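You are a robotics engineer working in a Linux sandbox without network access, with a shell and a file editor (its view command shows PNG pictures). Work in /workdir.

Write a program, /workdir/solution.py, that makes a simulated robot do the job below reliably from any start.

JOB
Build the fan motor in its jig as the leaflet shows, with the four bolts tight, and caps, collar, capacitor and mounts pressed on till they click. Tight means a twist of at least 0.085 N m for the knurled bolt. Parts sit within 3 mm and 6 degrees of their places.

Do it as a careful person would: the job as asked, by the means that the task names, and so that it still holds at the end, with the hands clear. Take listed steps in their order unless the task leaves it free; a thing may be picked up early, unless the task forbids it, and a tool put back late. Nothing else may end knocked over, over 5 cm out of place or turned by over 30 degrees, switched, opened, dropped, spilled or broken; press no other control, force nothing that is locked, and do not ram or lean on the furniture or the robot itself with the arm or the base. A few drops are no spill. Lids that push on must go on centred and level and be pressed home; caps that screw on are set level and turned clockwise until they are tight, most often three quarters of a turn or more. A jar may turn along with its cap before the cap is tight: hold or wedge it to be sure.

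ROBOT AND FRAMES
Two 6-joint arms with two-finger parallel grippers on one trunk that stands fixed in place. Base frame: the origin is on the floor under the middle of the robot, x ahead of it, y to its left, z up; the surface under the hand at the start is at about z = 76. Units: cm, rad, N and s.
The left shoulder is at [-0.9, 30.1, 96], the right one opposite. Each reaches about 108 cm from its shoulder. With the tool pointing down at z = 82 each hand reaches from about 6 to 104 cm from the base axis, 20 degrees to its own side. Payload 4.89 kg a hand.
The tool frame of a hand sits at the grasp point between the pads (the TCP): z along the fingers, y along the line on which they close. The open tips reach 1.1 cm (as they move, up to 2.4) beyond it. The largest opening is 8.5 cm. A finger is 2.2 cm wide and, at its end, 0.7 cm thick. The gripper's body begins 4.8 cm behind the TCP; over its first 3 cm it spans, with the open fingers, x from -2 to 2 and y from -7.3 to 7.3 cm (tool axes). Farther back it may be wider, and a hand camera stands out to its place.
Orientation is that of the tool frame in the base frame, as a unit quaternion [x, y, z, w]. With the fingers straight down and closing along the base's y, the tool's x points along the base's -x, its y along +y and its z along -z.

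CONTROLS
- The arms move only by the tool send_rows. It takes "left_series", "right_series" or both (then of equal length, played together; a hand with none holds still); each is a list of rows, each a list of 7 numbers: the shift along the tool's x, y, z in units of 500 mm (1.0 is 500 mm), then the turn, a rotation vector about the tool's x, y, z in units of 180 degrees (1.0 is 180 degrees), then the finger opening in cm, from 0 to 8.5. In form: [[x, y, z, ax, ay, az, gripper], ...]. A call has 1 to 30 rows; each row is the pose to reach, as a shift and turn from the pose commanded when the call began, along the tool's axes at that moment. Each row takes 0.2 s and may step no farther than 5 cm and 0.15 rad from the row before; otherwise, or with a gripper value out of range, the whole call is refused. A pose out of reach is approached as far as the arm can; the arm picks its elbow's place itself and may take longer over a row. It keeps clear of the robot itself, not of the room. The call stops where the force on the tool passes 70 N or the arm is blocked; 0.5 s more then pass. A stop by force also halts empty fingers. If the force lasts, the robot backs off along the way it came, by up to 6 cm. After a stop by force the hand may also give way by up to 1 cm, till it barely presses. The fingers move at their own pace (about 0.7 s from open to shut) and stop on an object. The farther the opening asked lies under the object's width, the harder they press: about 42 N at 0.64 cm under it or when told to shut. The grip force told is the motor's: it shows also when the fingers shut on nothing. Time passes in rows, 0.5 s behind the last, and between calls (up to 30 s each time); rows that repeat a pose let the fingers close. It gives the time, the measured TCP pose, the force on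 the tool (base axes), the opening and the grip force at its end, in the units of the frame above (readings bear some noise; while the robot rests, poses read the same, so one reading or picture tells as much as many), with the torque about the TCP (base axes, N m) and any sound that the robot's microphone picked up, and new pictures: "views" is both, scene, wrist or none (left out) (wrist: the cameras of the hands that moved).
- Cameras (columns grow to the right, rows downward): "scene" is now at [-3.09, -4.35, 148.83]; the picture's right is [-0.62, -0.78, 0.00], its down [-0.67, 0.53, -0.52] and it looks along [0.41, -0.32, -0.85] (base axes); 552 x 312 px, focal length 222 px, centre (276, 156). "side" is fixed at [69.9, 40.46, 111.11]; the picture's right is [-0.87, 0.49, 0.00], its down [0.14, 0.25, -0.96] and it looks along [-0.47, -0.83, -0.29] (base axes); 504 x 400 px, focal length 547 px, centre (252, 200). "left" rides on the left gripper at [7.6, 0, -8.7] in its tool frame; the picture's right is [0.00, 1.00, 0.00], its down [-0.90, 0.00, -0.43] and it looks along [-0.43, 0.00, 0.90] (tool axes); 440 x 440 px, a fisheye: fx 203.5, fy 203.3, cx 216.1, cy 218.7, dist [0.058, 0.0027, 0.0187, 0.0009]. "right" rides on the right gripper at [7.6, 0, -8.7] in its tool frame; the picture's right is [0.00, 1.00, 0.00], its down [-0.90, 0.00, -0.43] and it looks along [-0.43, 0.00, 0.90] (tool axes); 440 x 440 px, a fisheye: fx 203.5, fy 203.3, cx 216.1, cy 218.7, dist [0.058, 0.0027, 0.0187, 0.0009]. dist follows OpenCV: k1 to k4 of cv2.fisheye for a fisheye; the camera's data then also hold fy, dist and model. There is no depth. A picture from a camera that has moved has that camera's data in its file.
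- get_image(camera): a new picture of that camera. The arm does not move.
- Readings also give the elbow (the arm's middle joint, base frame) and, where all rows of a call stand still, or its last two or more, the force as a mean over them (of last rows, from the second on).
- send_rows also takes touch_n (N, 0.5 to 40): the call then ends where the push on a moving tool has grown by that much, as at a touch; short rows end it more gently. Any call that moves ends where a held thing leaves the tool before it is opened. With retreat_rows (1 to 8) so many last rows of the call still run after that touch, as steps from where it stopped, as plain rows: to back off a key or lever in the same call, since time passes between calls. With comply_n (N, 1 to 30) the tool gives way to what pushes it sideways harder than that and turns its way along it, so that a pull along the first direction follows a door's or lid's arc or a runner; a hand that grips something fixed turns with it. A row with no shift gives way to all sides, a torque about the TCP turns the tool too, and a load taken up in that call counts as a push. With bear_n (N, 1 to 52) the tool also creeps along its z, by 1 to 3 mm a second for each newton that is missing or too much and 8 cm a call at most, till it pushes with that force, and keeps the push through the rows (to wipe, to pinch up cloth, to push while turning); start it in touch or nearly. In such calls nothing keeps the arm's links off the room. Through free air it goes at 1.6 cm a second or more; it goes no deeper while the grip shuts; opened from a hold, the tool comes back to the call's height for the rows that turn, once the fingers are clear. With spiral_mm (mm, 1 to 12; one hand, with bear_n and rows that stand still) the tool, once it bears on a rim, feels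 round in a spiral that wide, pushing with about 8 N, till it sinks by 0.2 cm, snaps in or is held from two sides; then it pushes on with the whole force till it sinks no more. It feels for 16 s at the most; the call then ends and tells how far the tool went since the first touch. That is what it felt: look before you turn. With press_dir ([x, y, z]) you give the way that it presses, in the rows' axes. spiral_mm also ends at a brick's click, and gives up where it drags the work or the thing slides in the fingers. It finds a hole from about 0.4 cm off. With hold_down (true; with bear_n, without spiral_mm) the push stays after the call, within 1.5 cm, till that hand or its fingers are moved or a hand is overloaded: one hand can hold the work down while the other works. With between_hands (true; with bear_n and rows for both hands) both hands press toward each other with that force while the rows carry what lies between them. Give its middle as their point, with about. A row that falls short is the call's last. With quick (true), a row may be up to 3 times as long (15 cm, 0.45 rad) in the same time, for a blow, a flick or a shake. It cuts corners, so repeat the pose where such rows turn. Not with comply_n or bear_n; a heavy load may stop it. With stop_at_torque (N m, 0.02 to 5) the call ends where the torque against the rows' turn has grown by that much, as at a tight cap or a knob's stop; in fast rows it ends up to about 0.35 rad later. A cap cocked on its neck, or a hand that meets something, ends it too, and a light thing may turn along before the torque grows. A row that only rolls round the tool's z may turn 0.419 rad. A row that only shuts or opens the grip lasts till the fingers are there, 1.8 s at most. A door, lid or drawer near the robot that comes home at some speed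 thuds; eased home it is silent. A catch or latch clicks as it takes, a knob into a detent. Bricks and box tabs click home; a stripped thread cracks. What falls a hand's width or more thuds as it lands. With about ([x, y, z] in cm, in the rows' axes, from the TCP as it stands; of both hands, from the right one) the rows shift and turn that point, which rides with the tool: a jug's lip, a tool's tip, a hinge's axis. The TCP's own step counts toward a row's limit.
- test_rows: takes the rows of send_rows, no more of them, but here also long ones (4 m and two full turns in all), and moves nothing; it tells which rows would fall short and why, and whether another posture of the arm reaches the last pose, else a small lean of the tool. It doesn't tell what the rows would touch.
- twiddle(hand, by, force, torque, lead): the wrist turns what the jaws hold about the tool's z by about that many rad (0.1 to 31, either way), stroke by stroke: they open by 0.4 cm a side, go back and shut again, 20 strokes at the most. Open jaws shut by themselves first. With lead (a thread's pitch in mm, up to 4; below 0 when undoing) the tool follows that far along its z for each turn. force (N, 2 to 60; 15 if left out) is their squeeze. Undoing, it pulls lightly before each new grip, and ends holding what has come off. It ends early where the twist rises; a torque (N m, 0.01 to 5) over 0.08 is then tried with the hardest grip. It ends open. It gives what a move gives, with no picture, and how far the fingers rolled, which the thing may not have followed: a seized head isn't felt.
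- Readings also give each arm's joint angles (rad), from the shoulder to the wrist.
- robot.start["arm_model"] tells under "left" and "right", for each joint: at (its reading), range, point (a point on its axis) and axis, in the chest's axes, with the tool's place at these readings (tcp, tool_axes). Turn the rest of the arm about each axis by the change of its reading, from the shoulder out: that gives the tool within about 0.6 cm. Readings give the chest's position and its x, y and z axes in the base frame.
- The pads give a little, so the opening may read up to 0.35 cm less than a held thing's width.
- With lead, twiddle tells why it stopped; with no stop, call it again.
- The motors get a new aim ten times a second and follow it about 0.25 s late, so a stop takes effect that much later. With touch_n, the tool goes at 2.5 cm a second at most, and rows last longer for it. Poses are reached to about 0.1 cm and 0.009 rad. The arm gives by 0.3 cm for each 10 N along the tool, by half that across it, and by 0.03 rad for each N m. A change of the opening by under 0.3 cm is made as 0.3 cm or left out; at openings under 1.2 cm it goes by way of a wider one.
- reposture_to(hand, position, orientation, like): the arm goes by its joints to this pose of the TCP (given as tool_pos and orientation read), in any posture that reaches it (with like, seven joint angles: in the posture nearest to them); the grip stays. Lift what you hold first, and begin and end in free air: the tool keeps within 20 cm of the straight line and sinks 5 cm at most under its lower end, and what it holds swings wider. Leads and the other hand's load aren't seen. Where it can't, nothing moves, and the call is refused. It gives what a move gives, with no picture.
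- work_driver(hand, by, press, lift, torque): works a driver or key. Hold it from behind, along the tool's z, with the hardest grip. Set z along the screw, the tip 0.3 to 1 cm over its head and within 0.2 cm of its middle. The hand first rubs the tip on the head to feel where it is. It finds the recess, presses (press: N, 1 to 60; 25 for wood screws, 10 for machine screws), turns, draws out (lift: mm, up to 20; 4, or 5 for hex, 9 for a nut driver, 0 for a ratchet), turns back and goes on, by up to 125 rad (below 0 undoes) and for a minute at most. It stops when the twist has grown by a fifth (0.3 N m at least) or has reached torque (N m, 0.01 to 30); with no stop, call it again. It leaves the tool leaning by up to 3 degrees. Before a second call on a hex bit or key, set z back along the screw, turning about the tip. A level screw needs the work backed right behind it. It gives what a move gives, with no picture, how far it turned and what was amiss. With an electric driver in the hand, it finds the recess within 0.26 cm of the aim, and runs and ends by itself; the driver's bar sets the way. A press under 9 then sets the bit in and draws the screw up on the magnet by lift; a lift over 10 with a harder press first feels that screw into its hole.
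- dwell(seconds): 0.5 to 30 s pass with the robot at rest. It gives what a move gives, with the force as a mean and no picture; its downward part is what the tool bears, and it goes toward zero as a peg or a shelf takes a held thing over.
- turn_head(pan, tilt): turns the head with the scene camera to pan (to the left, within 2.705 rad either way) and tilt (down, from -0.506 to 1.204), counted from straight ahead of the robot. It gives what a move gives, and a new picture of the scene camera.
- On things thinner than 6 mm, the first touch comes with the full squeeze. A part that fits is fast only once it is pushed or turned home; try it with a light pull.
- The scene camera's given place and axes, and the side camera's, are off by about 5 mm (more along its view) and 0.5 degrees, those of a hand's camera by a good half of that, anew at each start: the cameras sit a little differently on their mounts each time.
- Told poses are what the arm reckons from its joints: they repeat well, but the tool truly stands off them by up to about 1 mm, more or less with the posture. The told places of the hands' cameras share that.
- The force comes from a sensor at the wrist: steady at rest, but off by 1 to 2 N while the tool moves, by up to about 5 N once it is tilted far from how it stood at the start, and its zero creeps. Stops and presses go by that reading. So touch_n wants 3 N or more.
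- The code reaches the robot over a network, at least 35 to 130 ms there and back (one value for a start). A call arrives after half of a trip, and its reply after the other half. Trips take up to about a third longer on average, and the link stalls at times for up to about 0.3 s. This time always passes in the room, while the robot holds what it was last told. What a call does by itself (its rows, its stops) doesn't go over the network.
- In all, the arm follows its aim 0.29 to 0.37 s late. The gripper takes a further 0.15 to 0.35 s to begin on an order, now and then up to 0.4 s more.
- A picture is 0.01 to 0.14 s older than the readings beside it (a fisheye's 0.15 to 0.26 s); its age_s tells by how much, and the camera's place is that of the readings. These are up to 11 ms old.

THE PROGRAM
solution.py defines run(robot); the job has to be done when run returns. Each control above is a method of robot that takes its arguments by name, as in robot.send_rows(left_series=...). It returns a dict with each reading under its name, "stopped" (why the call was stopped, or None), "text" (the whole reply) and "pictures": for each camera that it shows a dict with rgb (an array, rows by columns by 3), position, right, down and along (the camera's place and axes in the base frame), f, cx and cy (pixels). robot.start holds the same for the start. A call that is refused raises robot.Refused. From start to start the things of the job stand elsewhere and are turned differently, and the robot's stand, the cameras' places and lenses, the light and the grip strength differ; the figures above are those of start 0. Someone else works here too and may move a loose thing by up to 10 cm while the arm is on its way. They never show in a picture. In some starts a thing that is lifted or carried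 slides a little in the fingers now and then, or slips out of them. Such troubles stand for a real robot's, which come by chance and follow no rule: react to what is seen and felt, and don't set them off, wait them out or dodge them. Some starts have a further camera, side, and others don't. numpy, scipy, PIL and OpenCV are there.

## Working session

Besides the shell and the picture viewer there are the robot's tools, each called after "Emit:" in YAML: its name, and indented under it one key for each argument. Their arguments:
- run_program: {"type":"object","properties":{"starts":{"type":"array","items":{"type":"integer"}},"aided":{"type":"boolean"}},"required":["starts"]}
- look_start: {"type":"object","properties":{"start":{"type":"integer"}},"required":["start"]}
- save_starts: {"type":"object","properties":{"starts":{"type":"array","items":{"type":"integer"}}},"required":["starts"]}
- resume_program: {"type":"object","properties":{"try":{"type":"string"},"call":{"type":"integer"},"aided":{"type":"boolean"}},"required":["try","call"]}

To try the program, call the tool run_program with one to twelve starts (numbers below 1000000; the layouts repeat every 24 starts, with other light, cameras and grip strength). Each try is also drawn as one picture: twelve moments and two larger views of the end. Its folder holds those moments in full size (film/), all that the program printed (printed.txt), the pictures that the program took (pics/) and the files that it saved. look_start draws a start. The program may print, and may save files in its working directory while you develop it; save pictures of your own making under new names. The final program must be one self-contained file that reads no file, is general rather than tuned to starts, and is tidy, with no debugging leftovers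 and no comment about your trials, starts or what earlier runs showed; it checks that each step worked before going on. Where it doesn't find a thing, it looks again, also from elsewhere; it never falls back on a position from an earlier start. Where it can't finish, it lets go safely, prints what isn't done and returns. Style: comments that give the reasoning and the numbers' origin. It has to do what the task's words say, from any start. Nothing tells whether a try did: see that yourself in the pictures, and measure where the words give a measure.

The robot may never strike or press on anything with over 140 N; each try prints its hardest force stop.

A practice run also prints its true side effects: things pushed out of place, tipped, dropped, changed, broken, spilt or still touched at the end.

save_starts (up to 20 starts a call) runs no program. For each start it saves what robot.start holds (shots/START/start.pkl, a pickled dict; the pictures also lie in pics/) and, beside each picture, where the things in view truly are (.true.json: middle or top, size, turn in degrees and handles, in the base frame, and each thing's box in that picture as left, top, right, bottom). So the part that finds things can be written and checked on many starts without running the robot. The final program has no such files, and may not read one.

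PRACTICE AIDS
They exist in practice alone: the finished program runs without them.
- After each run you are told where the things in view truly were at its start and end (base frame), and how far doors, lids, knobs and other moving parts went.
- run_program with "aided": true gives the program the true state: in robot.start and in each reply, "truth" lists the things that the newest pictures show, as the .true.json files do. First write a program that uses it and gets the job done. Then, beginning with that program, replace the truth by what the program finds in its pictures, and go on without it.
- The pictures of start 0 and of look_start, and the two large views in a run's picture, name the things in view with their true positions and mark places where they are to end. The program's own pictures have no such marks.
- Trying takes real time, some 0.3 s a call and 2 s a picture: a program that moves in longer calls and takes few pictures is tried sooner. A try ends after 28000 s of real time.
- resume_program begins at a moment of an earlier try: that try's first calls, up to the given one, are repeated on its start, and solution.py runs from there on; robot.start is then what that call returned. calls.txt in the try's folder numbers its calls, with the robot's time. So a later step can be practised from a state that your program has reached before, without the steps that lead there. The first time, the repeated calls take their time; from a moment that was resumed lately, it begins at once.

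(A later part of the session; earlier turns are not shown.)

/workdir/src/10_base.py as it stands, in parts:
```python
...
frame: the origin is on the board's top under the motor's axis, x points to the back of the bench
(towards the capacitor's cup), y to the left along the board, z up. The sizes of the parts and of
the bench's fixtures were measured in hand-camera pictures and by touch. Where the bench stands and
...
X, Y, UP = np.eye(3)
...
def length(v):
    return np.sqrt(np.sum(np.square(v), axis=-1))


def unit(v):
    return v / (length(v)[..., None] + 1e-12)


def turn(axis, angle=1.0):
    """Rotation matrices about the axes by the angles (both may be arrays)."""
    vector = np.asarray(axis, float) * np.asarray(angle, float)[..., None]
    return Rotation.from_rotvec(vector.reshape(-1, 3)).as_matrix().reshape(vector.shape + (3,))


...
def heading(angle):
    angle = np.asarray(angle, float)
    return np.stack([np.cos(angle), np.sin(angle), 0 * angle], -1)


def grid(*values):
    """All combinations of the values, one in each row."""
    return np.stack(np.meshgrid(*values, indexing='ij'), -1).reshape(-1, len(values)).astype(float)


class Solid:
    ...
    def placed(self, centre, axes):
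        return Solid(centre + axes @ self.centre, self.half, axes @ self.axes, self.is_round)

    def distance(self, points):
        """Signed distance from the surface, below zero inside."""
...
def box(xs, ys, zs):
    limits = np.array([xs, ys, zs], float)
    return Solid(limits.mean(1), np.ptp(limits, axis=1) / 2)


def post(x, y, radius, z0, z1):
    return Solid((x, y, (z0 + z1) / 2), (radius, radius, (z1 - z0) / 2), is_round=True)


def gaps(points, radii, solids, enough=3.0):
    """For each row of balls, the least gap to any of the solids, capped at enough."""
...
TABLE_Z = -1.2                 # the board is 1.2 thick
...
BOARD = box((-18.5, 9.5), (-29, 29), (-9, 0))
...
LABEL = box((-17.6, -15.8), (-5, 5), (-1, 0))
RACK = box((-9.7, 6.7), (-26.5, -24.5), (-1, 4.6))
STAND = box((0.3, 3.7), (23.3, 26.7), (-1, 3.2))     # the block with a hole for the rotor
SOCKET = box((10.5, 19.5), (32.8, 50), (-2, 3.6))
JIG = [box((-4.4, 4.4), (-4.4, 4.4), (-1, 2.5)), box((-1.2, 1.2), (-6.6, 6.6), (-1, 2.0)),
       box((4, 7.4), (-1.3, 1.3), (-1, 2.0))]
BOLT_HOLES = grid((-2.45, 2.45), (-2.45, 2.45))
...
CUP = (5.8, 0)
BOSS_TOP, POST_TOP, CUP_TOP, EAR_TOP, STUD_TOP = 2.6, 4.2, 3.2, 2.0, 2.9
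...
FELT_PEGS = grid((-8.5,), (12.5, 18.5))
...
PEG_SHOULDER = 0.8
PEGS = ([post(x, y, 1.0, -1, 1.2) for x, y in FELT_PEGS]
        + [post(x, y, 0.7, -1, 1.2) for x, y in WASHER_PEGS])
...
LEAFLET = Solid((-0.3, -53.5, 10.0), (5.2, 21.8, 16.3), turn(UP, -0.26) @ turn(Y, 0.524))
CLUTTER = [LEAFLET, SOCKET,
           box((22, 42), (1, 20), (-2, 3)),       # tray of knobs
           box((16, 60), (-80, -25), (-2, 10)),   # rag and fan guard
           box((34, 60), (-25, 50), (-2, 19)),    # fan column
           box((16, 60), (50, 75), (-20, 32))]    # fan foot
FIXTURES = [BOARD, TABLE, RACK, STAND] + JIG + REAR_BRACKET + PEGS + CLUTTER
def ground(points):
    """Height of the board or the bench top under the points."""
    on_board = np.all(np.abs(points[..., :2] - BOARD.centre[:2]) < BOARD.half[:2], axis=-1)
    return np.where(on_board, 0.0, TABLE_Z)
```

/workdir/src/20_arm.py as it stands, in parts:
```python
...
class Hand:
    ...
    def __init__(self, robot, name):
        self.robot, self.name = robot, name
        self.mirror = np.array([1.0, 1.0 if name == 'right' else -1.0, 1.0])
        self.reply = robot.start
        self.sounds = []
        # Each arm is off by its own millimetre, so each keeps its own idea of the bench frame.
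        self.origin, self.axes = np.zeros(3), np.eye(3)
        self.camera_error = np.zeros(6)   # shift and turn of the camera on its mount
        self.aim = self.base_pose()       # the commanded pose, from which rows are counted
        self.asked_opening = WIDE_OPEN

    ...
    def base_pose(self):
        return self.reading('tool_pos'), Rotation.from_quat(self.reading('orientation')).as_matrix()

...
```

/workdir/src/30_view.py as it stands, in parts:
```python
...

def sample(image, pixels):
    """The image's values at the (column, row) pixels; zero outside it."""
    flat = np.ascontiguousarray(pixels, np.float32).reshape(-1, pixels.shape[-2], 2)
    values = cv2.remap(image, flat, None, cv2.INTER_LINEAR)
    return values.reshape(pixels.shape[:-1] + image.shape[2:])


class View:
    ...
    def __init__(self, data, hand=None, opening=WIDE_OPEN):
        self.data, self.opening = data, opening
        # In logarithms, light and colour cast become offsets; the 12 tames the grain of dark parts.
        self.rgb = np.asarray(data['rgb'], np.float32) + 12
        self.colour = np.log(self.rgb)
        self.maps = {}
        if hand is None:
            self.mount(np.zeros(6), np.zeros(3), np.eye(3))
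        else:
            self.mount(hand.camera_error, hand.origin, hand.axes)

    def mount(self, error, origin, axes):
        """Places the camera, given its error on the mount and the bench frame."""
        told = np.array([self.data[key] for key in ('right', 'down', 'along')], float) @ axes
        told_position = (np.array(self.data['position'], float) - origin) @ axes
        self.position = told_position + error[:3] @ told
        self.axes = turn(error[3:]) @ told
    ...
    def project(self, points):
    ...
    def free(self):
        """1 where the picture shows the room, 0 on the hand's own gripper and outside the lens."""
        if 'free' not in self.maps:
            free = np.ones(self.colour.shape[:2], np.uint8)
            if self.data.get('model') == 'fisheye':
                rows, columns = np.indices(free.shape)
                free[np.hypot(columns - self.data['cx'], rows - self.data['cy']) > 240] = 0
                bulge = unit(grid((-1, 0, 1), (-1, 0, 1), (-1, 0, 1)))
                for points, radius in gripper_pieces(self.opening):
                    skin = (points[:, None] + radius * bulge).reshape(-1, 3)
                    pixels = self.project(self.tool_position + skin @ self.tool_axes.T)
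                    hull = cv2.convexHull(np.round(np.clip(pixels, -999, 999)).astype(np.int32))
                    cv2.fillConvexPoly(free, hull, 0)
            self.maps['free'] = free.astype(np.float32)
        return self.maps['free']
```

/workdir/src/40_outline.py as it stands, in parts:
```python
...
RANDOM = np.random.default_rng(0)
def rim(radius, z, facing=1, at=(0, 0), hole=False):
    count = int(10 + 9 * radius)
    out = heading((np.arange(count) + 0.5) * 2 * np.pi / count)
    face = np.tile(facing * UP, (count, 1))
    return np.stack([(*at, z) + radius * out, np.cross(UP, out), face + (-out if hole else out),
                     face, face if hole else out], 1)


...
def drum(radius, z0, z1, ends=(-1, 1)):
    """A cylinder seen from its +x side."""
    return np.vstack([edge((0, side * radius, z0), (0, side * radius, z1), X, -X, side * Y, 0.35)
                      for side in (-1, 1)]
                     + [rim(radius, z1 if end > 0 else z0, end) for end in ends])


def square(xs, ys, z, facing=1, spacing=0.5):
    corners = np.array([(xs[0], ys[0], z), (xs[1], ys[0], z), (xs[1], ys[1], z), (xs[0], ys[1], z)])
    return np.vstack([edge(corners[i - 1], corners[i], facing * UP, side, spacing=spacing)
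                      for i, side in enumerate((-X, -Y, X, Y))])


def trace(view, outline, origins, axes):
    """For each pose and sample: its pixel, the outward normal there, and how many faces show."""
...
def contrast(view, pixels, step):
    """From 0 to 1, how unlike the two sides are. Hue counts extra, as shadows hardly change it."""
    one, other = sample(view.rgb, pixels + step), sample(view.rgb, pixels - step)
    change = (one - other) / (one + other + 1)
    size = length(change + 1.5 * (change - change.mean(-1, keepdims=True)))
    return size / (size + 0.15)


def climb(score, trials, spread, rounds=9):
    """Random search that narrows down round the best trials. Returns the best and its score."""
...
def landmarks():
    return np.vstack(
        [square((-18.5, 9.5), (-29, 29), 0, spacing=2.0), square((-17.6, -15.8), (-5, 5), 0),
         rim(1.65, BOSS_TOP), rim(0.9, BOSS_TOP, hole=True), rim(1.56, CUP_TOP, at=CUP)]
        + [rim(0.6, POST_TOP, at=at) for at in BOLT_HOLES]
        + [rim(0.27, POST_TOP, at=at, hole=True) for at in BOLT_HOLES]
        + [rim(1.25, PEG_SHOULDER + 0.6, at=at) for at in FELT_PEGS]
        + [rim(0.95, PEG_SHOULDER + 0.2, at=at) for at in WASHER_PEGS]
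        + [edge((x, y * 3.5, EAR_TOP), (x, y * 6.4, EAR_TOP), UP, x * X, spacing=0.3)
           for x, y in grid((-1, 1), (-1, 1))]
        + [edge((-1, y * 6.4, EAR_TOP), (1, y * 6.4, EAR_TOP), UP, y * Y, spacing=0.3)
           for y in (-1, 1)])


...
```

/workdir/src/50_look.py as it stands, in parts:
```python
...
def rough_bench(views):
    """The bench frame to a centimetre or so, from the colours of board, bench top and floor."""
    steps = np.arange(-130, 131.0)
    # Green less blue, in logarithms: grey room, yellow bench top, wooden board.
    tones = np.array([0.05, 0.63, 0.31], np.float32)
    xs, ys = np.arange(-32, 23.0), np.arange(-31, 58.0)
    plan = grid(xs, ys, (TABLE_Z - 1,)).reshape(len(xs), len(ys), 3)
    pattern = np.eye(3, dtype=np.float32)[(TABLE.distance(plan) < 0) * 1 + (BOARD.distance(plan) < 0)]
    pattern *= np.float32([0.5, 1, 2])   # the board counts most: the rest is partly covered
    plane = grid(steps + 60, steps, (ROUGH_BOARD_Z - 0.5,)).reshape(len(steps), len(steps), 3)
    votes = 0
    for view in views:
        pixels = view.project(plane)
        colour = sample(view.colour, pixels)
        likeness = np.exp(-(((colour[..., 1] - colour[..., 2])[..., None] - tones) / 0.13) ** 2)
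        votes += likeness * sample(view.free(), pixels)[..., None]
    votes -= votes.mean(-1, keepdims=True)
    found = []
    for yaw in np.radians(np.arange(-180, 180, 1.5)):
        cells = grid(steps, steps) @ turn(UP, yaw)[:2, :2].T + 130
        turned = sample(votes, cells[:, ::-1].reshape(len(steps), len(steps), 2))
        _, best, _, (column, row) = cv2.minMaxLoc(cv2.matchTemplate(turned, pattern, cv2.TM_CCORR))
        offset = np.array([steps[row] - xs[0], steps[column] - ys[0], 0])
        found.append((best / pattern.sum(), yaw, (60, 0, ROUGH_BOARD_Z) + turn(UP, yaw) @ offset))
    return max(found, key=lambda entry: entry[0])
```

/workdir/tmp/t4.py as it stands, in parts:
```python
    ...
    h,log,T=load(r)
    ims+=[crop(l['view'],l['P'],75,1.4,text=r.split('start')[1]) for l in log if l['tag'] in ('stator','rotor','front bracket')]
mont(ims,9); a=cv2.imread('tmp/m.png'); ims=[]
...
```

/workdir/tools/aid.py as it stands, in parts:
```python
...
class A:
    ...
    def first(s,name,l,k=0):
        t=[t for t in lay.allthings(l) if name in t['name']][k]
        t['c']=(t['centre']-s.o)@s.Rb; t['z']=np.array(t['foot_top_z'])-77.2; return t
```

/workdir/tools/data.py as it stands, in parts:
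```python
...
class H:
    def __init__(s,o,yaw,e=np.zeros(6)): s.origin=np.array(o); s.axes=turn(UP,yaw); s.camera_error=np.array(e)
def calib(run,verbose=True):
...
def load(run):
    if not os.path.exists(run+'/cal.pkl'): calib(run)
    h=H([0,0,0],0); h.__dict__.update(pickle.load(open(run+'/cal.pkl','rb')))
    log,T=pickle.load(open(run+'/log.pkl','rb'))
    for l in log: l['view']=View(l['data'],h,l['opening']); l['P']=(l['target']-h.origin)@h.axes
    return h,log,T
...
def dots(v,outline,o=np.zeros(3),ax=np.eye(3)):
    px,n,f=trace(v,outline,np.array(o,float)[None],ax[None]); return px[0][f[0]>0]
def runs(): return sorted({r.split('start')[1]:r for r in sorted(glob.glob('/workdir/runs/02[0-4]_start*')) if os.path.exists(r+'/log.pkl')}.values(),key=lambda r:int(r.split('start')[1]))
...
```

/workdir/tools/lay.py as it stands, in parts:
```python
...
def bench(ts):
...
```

View /workdir/tmp/m.png

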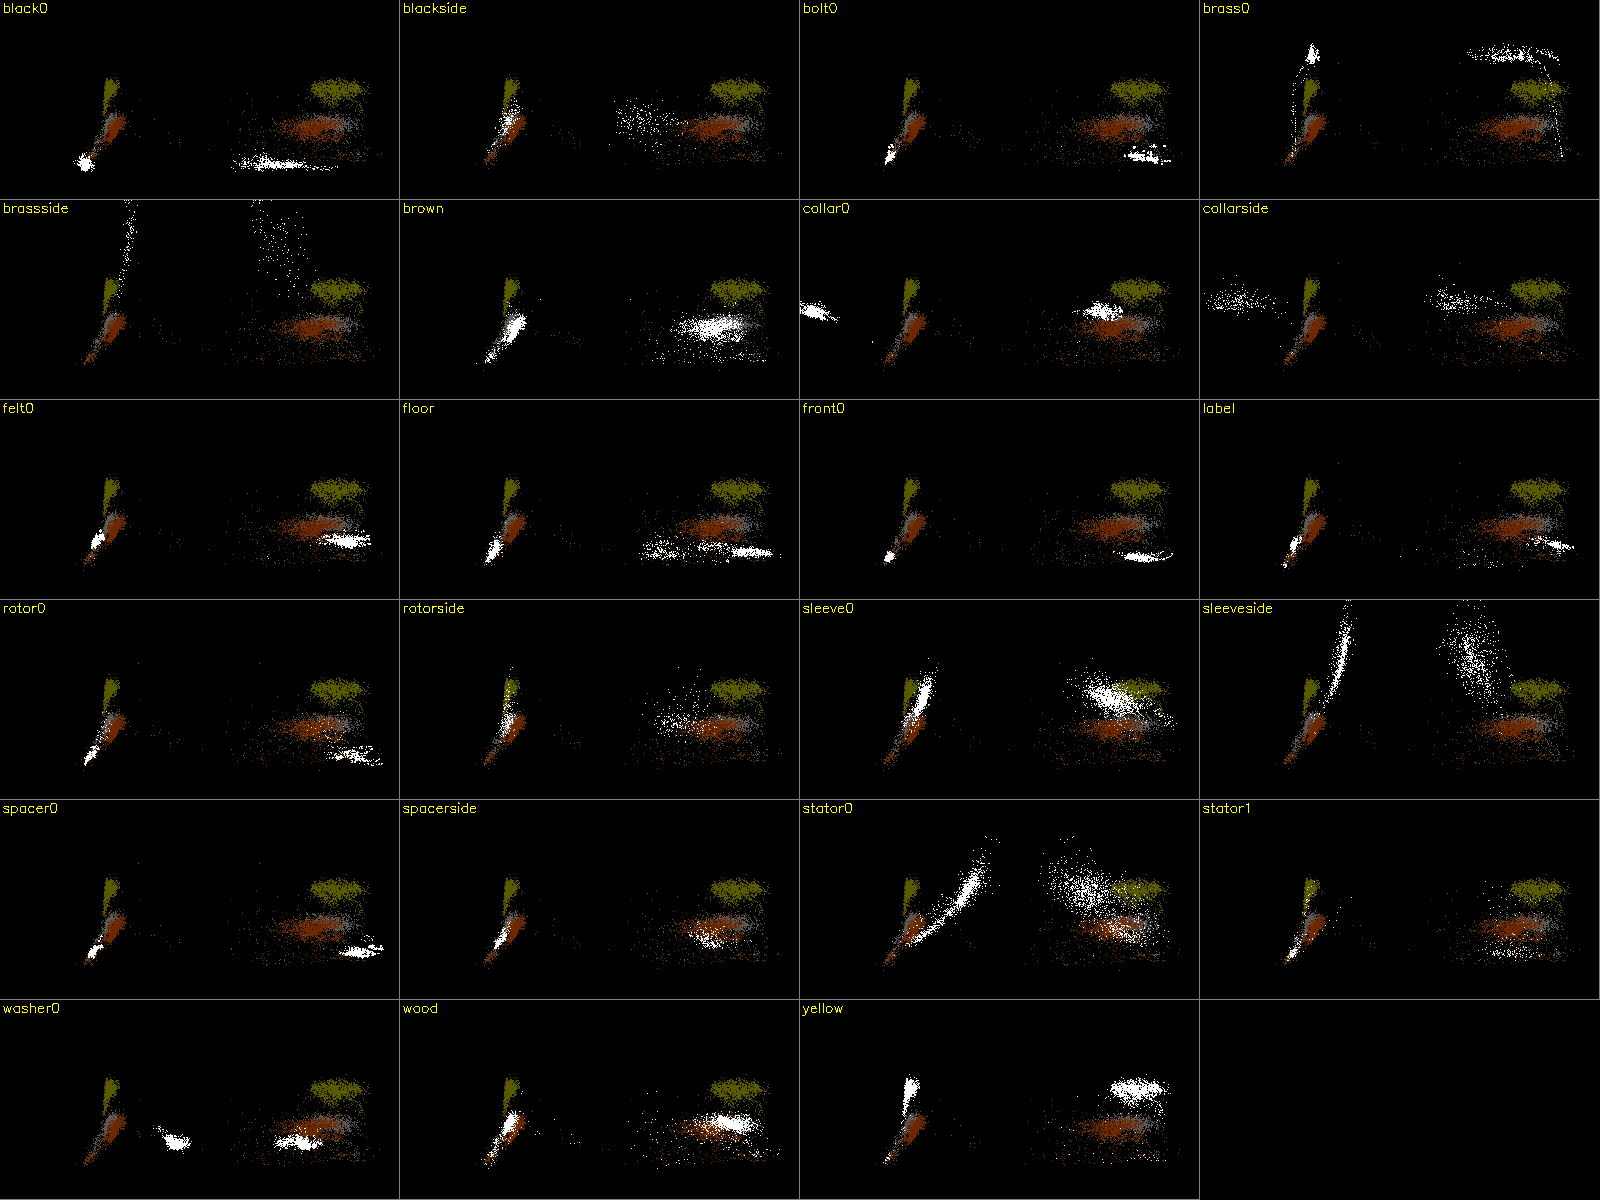

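```bash
cd /workdir && python3 - <<'EOF'
p='/workdir/src/10_base.py'; s=open(p).read()
s=s.replace("(-26.5, -24.5), (-1, 4.6))","(-26.5, -24.5), (-1, 4.7))").replace("box((0.3, 3.7), (23.3, 26.7), (-1, 3.2))    ","box((0.5, 3.5), (23.5, 26.5), (-1, 3.25))  ")
s=s.replace("SOCKET = box((10.5, 19.5), (32.8, 50), (-2, 3.6))\n","SOCKET = box((10.8, 19.2), (32.7, 46.2), (-2, 2.1))\nSWITCH = box((12.3, 17.7), (33.2, 37.2), (-2, 4.2))  # with a margin: it must not be pressed\n")
s=s.replace("CLUTTER = [LEAFLET, SOCKET,","CLUTTER = [LEAFLET, SOCKET, SWITCH,")
s=s.replace("post(x, y, 1.0, -1, 1.2) for x, y in FELT_PEGS","post(x, y, 0.95, -1, 1.3) for x, y in FELT_PEGS")
open(p,'w').write(s)
p='/workdir/src/40_outline.py'; s=open(p).read()
s=s.replace("rim(0.9, BOSS_TOP","rim(0.8, BOSS_TOP").replace("rim(0.27, POST_TOP","rim(0.21, POST_TOP").replace("rim(1.56, CUP","rim(1.58, CUP")
open(p,'w').write(s)
p='/workdir/src/30_view.py'; s=open(p).read()
s=s.replace('''

def sample(image''','''
# Colours once the board's wood is balanced to WOOD: red less green, green less blue and brightness
# (logarithms), then their spreads. Side faces mirror the wood, so some paints have two entries.
WOOD = np.float32([150, 126, 88])
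PAINTS = {
    'black': [(-0.05, -0.04, -0.95, 0.04, 0.06, 0.4), (0.10, 0.20, -1.6, 0.08, 0.17, 0.28)],
    'brass': [(0.19, 0.94, -0.15, 0.04, 0.08, 0.5), (0.33, 1.15, -0.85, 0.05, 0.22, 0.3)],
    'bronze': [(0.31, 0.56, -0.3, 0.045, 0.1, 0.4), (0.46, 0.88, -0.9, 0.06, 0.2, 0.3)],
    'green': [(-0.6, 0.45, -0.7, 0.17, 0.1, 0.5)],
    'red': [(0.78, 0.15, -0.45, 0.12, 0.06, 0.4)],
    'copper': [(0.69, 0.58, -0.6, 0.11, 0.15, 0.4)],
    'cream': [(0.055, 0.17, 0.15, 0.03, 0.035, 0.4)],
    'white': [(0.03, 0.07, 0.35, 0.035, 0.05, 0.35), (0.08, 0.16, -0.25, 0.035, 0.05, 0.25)],
    'steel': [(0.0, 0.02, 0.15, 0.035, 0.045, 0.4)],
    'bench': [(0.17, 0.33, -0.1, 0.035, 0.045, 0.45), (0.17, 0.63, 0.05, 0.035, 0.08, 0.45),
              (0.25, 0.32, -0.4, 0.04, 0.06, 0.4), (0.35, 0.47, -1.1, 0.06, 0.09, 0.35)],
}


def sample(image''',1)
s=s.replace("""        self.colour = np.log(self.rgb)
""","").replace("self.colour.shape","self.rgb.shape").replace("""        # In logarithms, light and colour cast become offsets; the 12 tames the grain of dark parts.
        self.rgb = np.asarray(data['rgb'], np.float32) + 12
""","""        # Colours are compared as ratios; the offset tames the grain of dark places.
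        self.rgb = np.asarray(data['rgb'], np.float32) + BLACK_LEVEL
""").replace("WOOD = np","BLACK_LEVEL = 12\nWOOD = np")
s=s.replace("""            self.mount(hand.camera_error, hand.origin, hand.axes)
""","""            self.mount(hand.camera_error, hand.origin, hand.axes)
            pixels = self.project(grid(np.arange(-17, 9), np.arange(-23, 29), (0,)))
            board = sample(self.rgb, pixels)[sample(self.free(), pixels) > 0.99]
            if len(board) > 100:
                hand.balance = WOOD / np.maximum(np.median(board, 0) - BLACK_LEVEL, 1)
            self.balance = hand.balance
""")
s+='''
    def likelihood(self, paint):
        if 'tone' not in self.maps:
            red, green, blue = cv2.split(np.log((self.rgb - BLACK_LEVEL) * self.balance + BLACK_LEVEL))
            brightness = (red + green + blue) / 3 - np.log(WOOD + BLACK_LEVEL).mean()
            self.maps['tone'] = red - green, green - blue, brightness
        misfits = [sum(((tone - entry[i]) / entry[3 + i]) ** 2
                       for i, tone in enumerate(self.maps['tone'])) for entry in PAINTS[paint]]
        return 1 / (1 + np.minimum.reduce(misfits) / 6) ** 3   # long tails, for blurred edges

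    def likeness(self, paint):
        """For each pixel, from 0 to 1, how much more it looks like the paint than like the bench."""
        if 'bench' not in self.maps:
            self.maps['bench'] = self.likelihood('bench') + 0.02
        if paint not in self.maps:
            own = self.likelihood(paint)
            self.maps[paint] = own / (own + self.maps['bench'])
        return self.maps[paint]
'''
open(p,'w').write(s)
p='/workdir/src/20_arm.py'; s=open(p).read()
s=s.replace("        self.aim = self.base_pose()       #","        self.balance = np.float32(1)      # the camera's colour gains\n        self.aim = self.base_pose()       #")
open(p,'w').write(s)
p='/workdir/src/50_look.py'; s=open(p).read()
s=s.replace("sample(view.colour, pixels)","sample(np.log(view.rgb), pixels)")
open(p,'w').write(s)
p='/workdir/tools/data.py'; s=open(p).read()
s=s.replace("s.camera_error=np.array(e)","s.camera_error=np.array(e); s.balance=np.float32(1)")
open(p,'w').write(s)
EOF
cat > src/45_parts.py <<'EOF'
# --------------------------------------------------------------------------------------------------
# The parts
# --------------------------------------------------------------------------------------------------

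@dataclass(eq=False)
class Kind:
    """A sort of part. Its frame has the origin in the middle of its foot and z along its axis."""
    name: str
    width: float
    height: float
    outline: np.ndarray
    patches: list            # (paint, samples), a sample being a place and a normal on the surface
    solids: list
    is_round: bool = True
    reversible: bool = False  # both ends look alike


def patch(radius, z, facing=1):
    return rim(radius, z, facing)[:, [0, 3]]


def flank(radius, zs):
    """Surface samples on the side of a cylinder that faces the camera."""
    return np.array([(radius * out + z * UP, out) for out in heading(np.linspace(-0.9, 0.9, 5))
                     for z in zs])


def ring(name, paint, radius, height, bore, recess=None):
    """A plain ring, or a cap if its underside has a recess of that radius."""
    holes = [rim(bore, height, hole=True), rim(recess or bore, 0, -1, hole=True)]
    if recess:
        holes.append(rim(bore, height - 0.2, -1, hole=True))
    middle = (radius + bore) / 2
    surface = [patch(middle, height), patch(middle, 0, -1),
               flank(radius, np.linspace(0.25, 0.75, int(2 * height) + 1) * height)]
    return Kind(name, 2 * radius, height, np.vstack([drum(radius, 0, height)] + holes),
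                [(paint, np.vstack(surface))], [post(0, 0, radius, 0, height)],
                reversible=not recess)


def plate(z, facing=1):
    """The square face, with its four bolt holes, that stator and front bracket share."""
    return np.vstack([square((-3.1, 3.1), (-3.1, 3.1), z, facing, 0.6)]
                     + [rim(0.28, z, facing, at, hole=True)[::2] for at in BOLT_HOLES])


SLEEVE = ring('sleeve bearing', 'bronze', 0.75, 1.4, 0.42)
FELT = ring('felt ring', 'cream', 1.25, 0.6, 0.79)
BLACK_CAP = ring('black cap', 'black', 1.64, 1.05, 0.65, recess=1.35)
BRASS_CAP = ring('brass cap', 'brass', 1.64, 1.05, 0.65, recess=1.35)
SPACER = ring('nylon spacer', 'white', 0.75, 1.0, 0.42)
WASHER = ring('fibre washer', 'red', 0.95, 0.2, 0.42)
COLLAR = ring('collar', 'green', 1.1, 0.9, 0.41)
MOUNT = ring('rubber mount', 'black', 0.8, 1.2, 0.33)
CAPACITOR = Kind(
    'capacitor', 2.4, 4.4, np.vstack([drum(1.2, 0, 4.4), rim(0.95, 4.4, hole=True)]),
    [('white', np.vstack([flank(1.2, (0.4, 1.6, 2.8, 4.0)), patch(0.6, 0, -1)])),
     ('black', patch(0.5, 4.4))], [post(0, 0, 1.2, 0, 4.4)])
BOLT = Kind(
    'bolt', 1.36, 6.1, np.vstack([drum(0.68, 4.6, 6.1), drum(0.2, 0, 3.6, ends=())]),
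    [('steel', patch(0.35, 6.1))], [post(0, 0, 0.68, 4.6, 6.1), post(0, 0, 0.2, 0, 4.6)])
ROTOR = Kind(
    'rotor', 3.4, 12.7,
    np.vstack([drum(1.7, 3.85, 5.85, ends=()), rim(1.58, 6.15), rim(1.58, 3.55, -1),
               drum(0.4, 0.1, 2.6, ends=(-1,)), drum(0.4, 6.6, 12.6, ends=(1,))]),
    [('steel', np.vstack([patch(1.1, 6.15), patch(1.1, 3.55, -1), flank(0.4, (8, 10, 12))[2::5]]))],
    [post(0, 0, 1.7, 3.55, 6.15), post(0, 0, 0.4, 0, 12.7)])
STATOR = Kind(
    'stator', 6.2, 3.4,
    np.vstack([plate(2.7), rim(2.7, 3.2, hole=True), rim(1.87, 3.35, hole=True)]),
    [('copper', patch(2.3, 3.4)),
     ('steel', np.array([((*at, 2.7), UP) for corner in BOLT_HOLES / 2.45
                         for at in (corner * (2.85, 1.85), corner * (1.85, 2.85))]))],
    [box((-3.1, 3.1), (-3.1, 3.1), (0.7, 2.7)), post(0, 0, 2.75, 0, 3.4)], is_round=False)
FRONT_BRACKET = Kind(
    'front bracket', 6.2, 3.1,
    np.vstack([plate(2.5), rim(1.64, 3.1), rim(0.8, 3.1, hole=True)]
              + [square(sorted((1.9 * x, 3.0 * x)), sorted((3.1 * y, 3.42 * y)), 2.4, spacing=0.3)
                 for x, y in grid((-1, 1), (-1, 1))]),
    [('steel', np.vstack([patch(2.6, 2.5), patch(1.25, 3.1)[::2],
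                          [((*at, 2.4), UP) for at in grid((-2.7, -2.2, 2.2, 2.7), (-3.27, 3.27))]]))],
    [box((-3.1, 3.1), (-3.1, 3.1), (0.5, 2.5)), post(0, 0, 1.65, 2.5, 3.1)]
    + [box((1.9 * x, 3.0 * x), (-3.42, 3.42), (0, 2.5)) for x in (-1, 1)], is_round=False)


@dataclass(eq=False)
class Part:
    kind: Kind
    foot: np.ndarray
    axes: np.ndarray
    score: float = 0.0       # how well the pictures bear this pose out

    @property
    def centre(self):
        return self.foot + self.axes[:, 2] * self.kind.height / 2

    @property
    def upright(self):
        return self.axes[2, 2] > 0.9995

    def solids(self):
        return [solid.placed(self.foot, self.axes) for solid in self.kind.solids]


def resemblance(kind, views, feet, axes, coarseness=0.0):
    """How well each pose explains the views, from 0 to about 1.5.

    It adds the contrast along the edges and the paint on the faces, less that paint round about."""
    total = weight = 0.0
    for view in views:
        if kind.is_round:
            side = unit(np.cross(axes[..., 2], view.position - feet))
            axes = np.stack([np.cross(side, axes[..., 2]), side, axes[..., 2]], -1)
        pixels, normals, faces = trace(view, kind.outline, feet, axes)
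        seen = (faces > 0) * sample(view.free(), pixels)
        edges = np.sum(seen * contrast(view, pixels, (0.8 + 1.2 * coarseness) * normals), 1)
        border = seen * (faces == 1)
        spill = np.sum(border * sample(view.likeness(kind.patches[0][0]), pixels + 2.5 * normals), 1)
        painted = area = 0.0
        for paint, surface in kind.patches:
            places = feet[:, None] + surface[:, 0] @ axes.transpose(0, 2, 1)
            facing = np.sum(unit(view.position - places) * (surface[:, 1] @ axes.transpose(0, 2, 1)), -1)
            spots = view.project(places)
            shown = np.maximum(facing - 0.1, 0) * sample(view.free(), spots)
            painted += np.sum(shown * sample(view.likeness(paint), spots), 1)
            area += shown.sum(1)
        share = seen.sum(1) / np.maximum((faces > 0).sum(1), 1)
        total += share * (edges / (seen.sum(1) + 1)
                          + 0.7 * (painted / (area + 0.3) - spill / (border.sum(1) + 1)))
        weight += share
    return total / np.maximum(weight, 0.5 * len(views))


def sinking(kind, feet, axes):
    """How far each pose reaches under the board or bench top; below zero if it hovers."""
    corners = np.vstack([solid.corners() for solid in kind.solids])
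    corners = feet[:, None] + corners @ axes.transpose(0, 2, 1)
    return -np.minimum(BOARD.distance(corners), corners[..., 2] - TABLE_Z).min(1)


def refine(part, views, shift, spin=0.0, tilt=0.0, count=300):
    """The best pose near the part's. Without tilt it stays as it rests, on a level support."""
    kind = part.kind

    def poses(trials):
        axes = turn(UP, trials[:, 5]) @ turn(trials[:, 3:] * [1, 1, 0]) @ part.axes
        return part.centre + trials[:, :3] - axes[..., 2] * kind.height / 2, axes

    def score(trials, coarseness):
        feet, axes = poses(trials)
        found = resemblance(kind, views, feet, axes, coarseness)
        if tilt:
            found -= 0.3 * np.clip(np.abs(sinking(kind, feet, axes)) - 0.1, 0, 0.5)
        return found

    spread = np.array([shift, shift, shift * (tilt > 0), tilt, tilt, spin])
    trials = np.vstack([np.zeros(6), RANDOM.uniform(-1, 1, (count, 6)) * spread])
    best, found = climb(score, trials, np.minimum(0.3 * spread, 0.3), 12 if tilt else 7)
    feet, axes = poses(best[None])
    return Part(kind, feet[0], axes[0], found)


def lying_axes(kind):
    """A part with a thin shaft rests on its thick piece and the shaft's end."""
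    return turn(Y, np.pi / 2 - {BOLT: 0.1, ROTOR: -0.035}.get(kind, 0.0))


def locate(kind, views, place, reach=0.8):
    """The pose near the place that explains the views best: standing, lying or leaning."""
    def resting(axes, level):
        foot = np.append(place[:2], 50.0) - axes[:, 2] * kind.height / 2
        lowest = min(solid.placed(foot, axes).corners()[:, 2].min() for solid in kind.solids)
        return Part(kind, foot + (level - lowest) * UP, axes)

    levels = np.unique(ground(place + (reach + 0.3) * grid((-1, 1), (-1, 1), (0,))))
    found = [refine(resting(np.eye(3), level), views, reach, 0 if kind.is_round else np.pi / 2,
                    count=150 if kind.is_round else 900) for level in levels]
    if not kind.is_round:   # a square's outline fits nearly as well after a quarter turn
        found += [refine(Part(kind, part.foot, part.axes @ turn(UP, np.pi / 2)), views, 0.1, 0.05,
                         count=20) for part in found]
    else:
        found += [refine(resting(lying_axes(kind), level), views, reach + 0.15 * kind.height, np.pi,
                         count=int(300 + 150 * kind.height)) for level in levels]
    for part in found:   # of two poses that fit alike, the plainer one is likelier
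        part.score -= 0.02 * (not part.upright) + 0.5 * np.clip(
            abs(sinking(kind, part.foot[None], part.axes[None])[0]) - 0.15, 0, 0.5)
    best = max(found, key=lambda part: part.score)
    props = RACK, STAND, SOCKET, *JIG, *PEGS
    room = min([solid.distance(best.centre) for solid in props]
               + [abs(BOARD.distance(np.append(best.centre[:2], BOARD.centre[2])))])
    if room < 0.7 * max(kind.width, kind.height) + 0.3 or kind is ROTOR:
        tries = [refine(best, views, 0.3, 0.1, 0.3)]
        if kind.is_round and kind is not ROTOR:
            tries += [refine(Part(kind, place + (0.3 - kind.height / 2 - place[2]) * UP, np.eye(3)),
                             views, reach, 0, 1.0, count=2000)]
        leaning = max(tries, key=lambda part: part.score)
        leaning.score -= 0.04
        off = length(np.cross(leaning.axes[:, 2], best.axes[:, 2])) * max(kind.width, kind.height)
        if leaning.score > best.score and off > 0.3:
            best = leaning
    return best


def sightings(kind, views, region, count):
    """The places in the region where the kind's paint stands out most, the likeliest first."""
    step = 0.25
    xs, ys = (np.arange(*limits, step) for limits in region)
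    plan = grid(xs, ys, (0,)).reshape(len(xs), len(ys), 3)
    plan[..., 2] = ground(plan)
    taken = np.min([solid.distance(plan + 0.3 * UP) for solid in JIG + CLUTTER + [RACK]], 0) < 0.2
    best = np.zeros(taken.shape)
    for height in {0.8 * min(kind.height, 7.7), 0.8 * min(kind.width, kind.height)}:
        total, weight = 0.0, 0.3
        for view in views:
            pixels = view.project(plan + height * UP)
            trust = sample(view.free(), pixels) * unit(view.position - plan)[..., 2] ** 4
            total += trust * sample(view.likeness(kind.patches[0][0]), pixels)
            weight += trust
        inner, outer = (cv2.GaussianBlur(total / weight, None, share * kind.width / step)
                        for share in (0.3, 0.7))
        best = np.maximum(best, np.where(taken, 0, inner - outer))
    peaks = (best == cv2.dilate(best, np.ones((9, 9)))) & (best > max(0.2 * best.max(), 0.01))
    return plan[peaks][np.argsort(-best[peaks])[:count]]


def clear_views(views, place, solids, count=3):
    """The views that show the place largest, and unhidden."""
    def merit(view):
        ray = np.linspace(place, view.position, 60)[4:]
        hidden = gaps(ray[None], 0.0, solids)[0] < 0.1
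        shown = sample(view.free(), view.project(place + grid((-1, 1), (-1, 1), (0,)))).mean()
        return shown ** 2 * (0.3 if hidden else 1) / length(view.position - place)

    ranked = sorted(((merit(view), view) for view in views), key=lambda entry: -entry[0])
    return [view for value, view in ranked[:count] if value >= 0.5 * ranked[0][0]]
EOF
python3 tools/build.py; ./py tools/data.py; cat > tools/tsurvey.py <<'EOF'
from data import *
KINDS={STATOR:1,FRONT_BRACKET:1,ROTOR:1,CAPACITOR:1,BLACK_CAP:1,BRASS_CAP:1,COLLAR:1,SLEEVE:2,SPACER:1,MOUNT:2}
TN={BLACK_CAP:'black',BRASS_CAP:'brass'}
def pdots(v,p):
    ax=p.axes
    if p.kind.is_round:
        side=unit(np.cross(ax[:,2],v.position-p.foot)); ax=np.stack([np.cross(side,ax[:,2]),side,ax[:,2]],-1)
    return dots(v,p.kind.outline,p.foot,ax)
def err(p,h,T):
    c=[(length((t['centre']-h.origin)@h.axes-p.centre),t['tilt']) for t in T if TN.get(p.kind,p.kind.name) in t['name']]
    return min(c) if c else (99,0)
if __name__=='__main__':
  for r in runs():
    h,log,T=load(r); vs=[l['view'] for l in log if l['tag'] in('jig','survey')]; t0=time.time(); print(r)
    for k,n in KINDS.items():
        out=[]
        for P in sightings(k,vs,((-21.5,30),(-36,46)),n+3):
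            p=locate(k,clear_views(vs,P+.7*UP,FIXTURES),P); e,tt=err(p,h,T)
            out.append('%.2f(%.0f,%.0f T%.0f)'%(p.score,*p.centre[:2],np.degrees(np.arccos(min(1,p.axes[2,2]))))+('*%.2f/T%d'%(e,tt) if e<2 else ''))
        print('  ',k.name[:7].ljust(7),*out)
    print(round(time.time()-t0))
EOF
./py tools/tsurvey.py
```

```text
0 0.38 [0.37 0.34 0.33 0.36 0.38 0.38] err 0.30 dz -0.02 [-0.011 -0.024] yaw 0.001 [ 0.289  0.085 -0.081  0.001 -0.001  0.001] [-0.002 -0.007  0.017] 2s
1 0.36 [0.36 0.33 0.34 0.36 0.33 0.37] err 0.31 dz -0.04 [-0.032  0.011] yaw 0.002 [ 0.357  0.19  -0.068 -0.001 -0.004 -0.   ] [ 0.    -0.014  0.029] 2s
6 0.36 [0.36 0.34 0.35 0.32 0.34 0.35] err 0.31 dz 0.02 [ 0.041 -0.019] yaw -0.002 [ 0.186  0.28   0.168 -0.    -0.006 -0.   ] [ 0.002  0.013 -0.018] 2s
21 0.35 [0.34 0.31 0.33 0.33 0.31 0.36] err 0.31 dz -0.01 [-0.011 -0.063] yaw 0.000 [-0.048 -0.088 -0.104  0.     0.001  0.002] [-0.    -0.005  0.008] 3s
/workdir/runs/020_start0
   stator  1.21(4,34 T0)*0.02/T0 0.28(-10,7 T0) 0.33(-20,12 T0)
   front b 1.04(7,-12 T0)*0.06/T0 0.31(-23,-15 T3) 0.41(-23,27 T4) 0.13(-22,-23 T8)
   rotor   1.08(5,15 T0)*0.05/T0 0.57(-6,-5 T92) 0.59(5,-14 T82) 0.62(9,-12 T92)
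   capacit 1.22(-10,-3 T90) 0.59(4,-12 T90) 0.69(-16,3 T90) 0.67(7,-10 T83)
   black c 1.32(-7,7 T0)*0.03/T0 0.72(-21,35 T90) 0.73(-19,-1 T66) 0.70(0,-21 T90)
   brass c 1.36(-17,-12 T0)*0.05/T0 0.75(-19,14 T64) 0.56(-18,26 T90)
   collar  1.39(-1,13 T0)*0.05/T0
   sleeve  1.24(-17,26 T0)*0.03/T0 1.07(-20,14 T22)*0.14/T0 0.70(-16,-12 T90) 0.56(-18,1 T79) 0.48(-18,-2 T66)
   nylon s 1.28(-8,23 T0)*0.03/T0 0.79(-16,4 T90) 0.75(-16,-4 T0) 0.64(-8,-4 T90)
   rubber  1.30(0,-20 T0) 1.27(-18,-0 T0) 0.74(-8,8 T90) 0.77(6,36 T0) 0.76(-8,23 T0)
24
/workdir/runs/020_start1
   stator  1.06(2,35 T0)*0.03/T0 0.26(-13,3 T0)
   front b 0.94(10,-19 T11)*0.49/T10 0.52(8,-37 T0) 0.17(-22,-26 T10) 0.20(-22,-10 T38)
   rotor   0.90(9,27 T0)*0.06/T0 0.65(-12,28 T92) 0.61(11,-19 T92) 0.54(10,-19 T89)
   capacit 1.25(-11,26 T90) 1.26(-11,26 T90) 0.71(8,-18 T104) 0.75(12,-20 T83)
   black c 1.23(-16,-4 T0)*0.07/T0 0.55(-21,17 T101) 0.68(-11,-10 T90) 0.51(-21,24 T100)
   brass c 1.24(-19,-13 T48)*0.06/T46 0.54(-19,11 T73) 0.48(-5,5 T90)
   collar  1.33(-2,-17 T0)*0.07/T0
   sleeve  1.18(-5,6 T0)*0.08/T0 1.12(-18,11 T0)*0.09/T0 0.72(-20,-12 T90) 0.70(-19,-13 T90) 0.56(-12,5 T0)
   nylon s 1.27(-12,21 T0)*0.08/T0 0.79(-16,4 T90) 0.82(-16,-1 T90) 0.65(-11,25 T90)
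   rubber  1.33(-7,2 T0) 1.34(-11,-10 T0) 0.81(-16,-5 T90) 0.87(-12,21 T0) 0.61(-21,15 T90)
24
/workdir/runs/020_start6
   stator  1.20(4,11 T0)*0.06/T0 0.26(-13,5 T0)
   front b 0.99(6,-12 T0)*0.07/T0 0.19(-22,-15 T0) 0.22(-22,-10 T0) 0.20(-22,-22 T0)
   rotor   0.95(5,25 T0)*0.06/T0 0.57(-4,2 T105) 0.54(2,-8 T92) 0.58(5,-15 T83)
   capacit 1.15(-7,1 T90) 1.15(-7,1 T90) 0.67(5,-10 T90) 0.68(6,-15 T90)
   black c 1.24(-15,29 T42)*0.12/T42 0.48(-21,30 T90) 0.73(-20,13 T113) 0.41(-21,36 T90)
   brass c 1.31(-16,-26 T0)*0.03/T0 0.55(-19,11 T90) 0.43(-6,-9 T90)
   collar  1.17(-20,-3 T90)*0.06/T90 0.67(-15,29 T44) 0.53(-16,3 T90)
   sleeve  1.19(-6,-10 T0)*0.07/T0 1.14(-18,10 T0)*0.04/T0 0.73(-15,-25 T90) 0.53(1,26 T90) 0.56(-12,6 T57)
   nylon s 0.79(-16,-4 T90) 0.78(-16,4 T90) 1.05(-20,21 T90)*0.05/T90 0.62(-6,3 T90)
   rubber  1.33(-5,10 T0) 1.28(-6,-6 T0) 0.93(-14,30 T43) 0.63(7,10 T90) 0.57(1,10 T90)
25
/workdir/runs/020_start21
   stator  1.18(3,12 T0)*0.04/T0 0.27(-13,5 T0)
   front b 1.01(4,-17 T0)*0.06/T0 0.18(-21,16 T15) 0.19(-22,26 T10) 0.29(-22,-18 T18)
   rotor   0.67(7,-17 T102) 0.65(-15,1 T83) 0.62(3,-19 T76) 0.67(7,-17 T102)
   capacit 1.02(-16,2 T90)*0.03/T90 1.07(-15,2 T90)*0.02/T90 0.79(20,21 T90) 0.69(5,-16 T90)
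   black c 1.18(-18,29 T34)*0.13/T30 0.46(-21,23 T90) 0.43(-21,18 T90) 0.89(19,21 T90)
   brass c 1.16(-17,-10 T0)*0.08/T0 0.49(-3,21 T90) 0.45(-4,10 T90)
   collar  1.38(-18,-16 T0)*0.07/T0
   sleeve  1.16(-3,21 T0)*0.04/T0 1.25(-4,11 T0)*0.05/T0 0.49(-19,-24 T90) 0.61(-12,6 T55) 0.44(-9,-28 T70)
   nylon s 1.23(-18,14 T0)*0.10/T0 0.76(-16,-4 T90) 0.60(-16,5 T90) 0.57(-21,-16 T90)
   rubber  1.32(-9,-13 T0) 1.34(-10,-2 T0) 0.73(20,22 T90) 1.00(-17,29 T34) 0.80(-18,14 T0)
22
```

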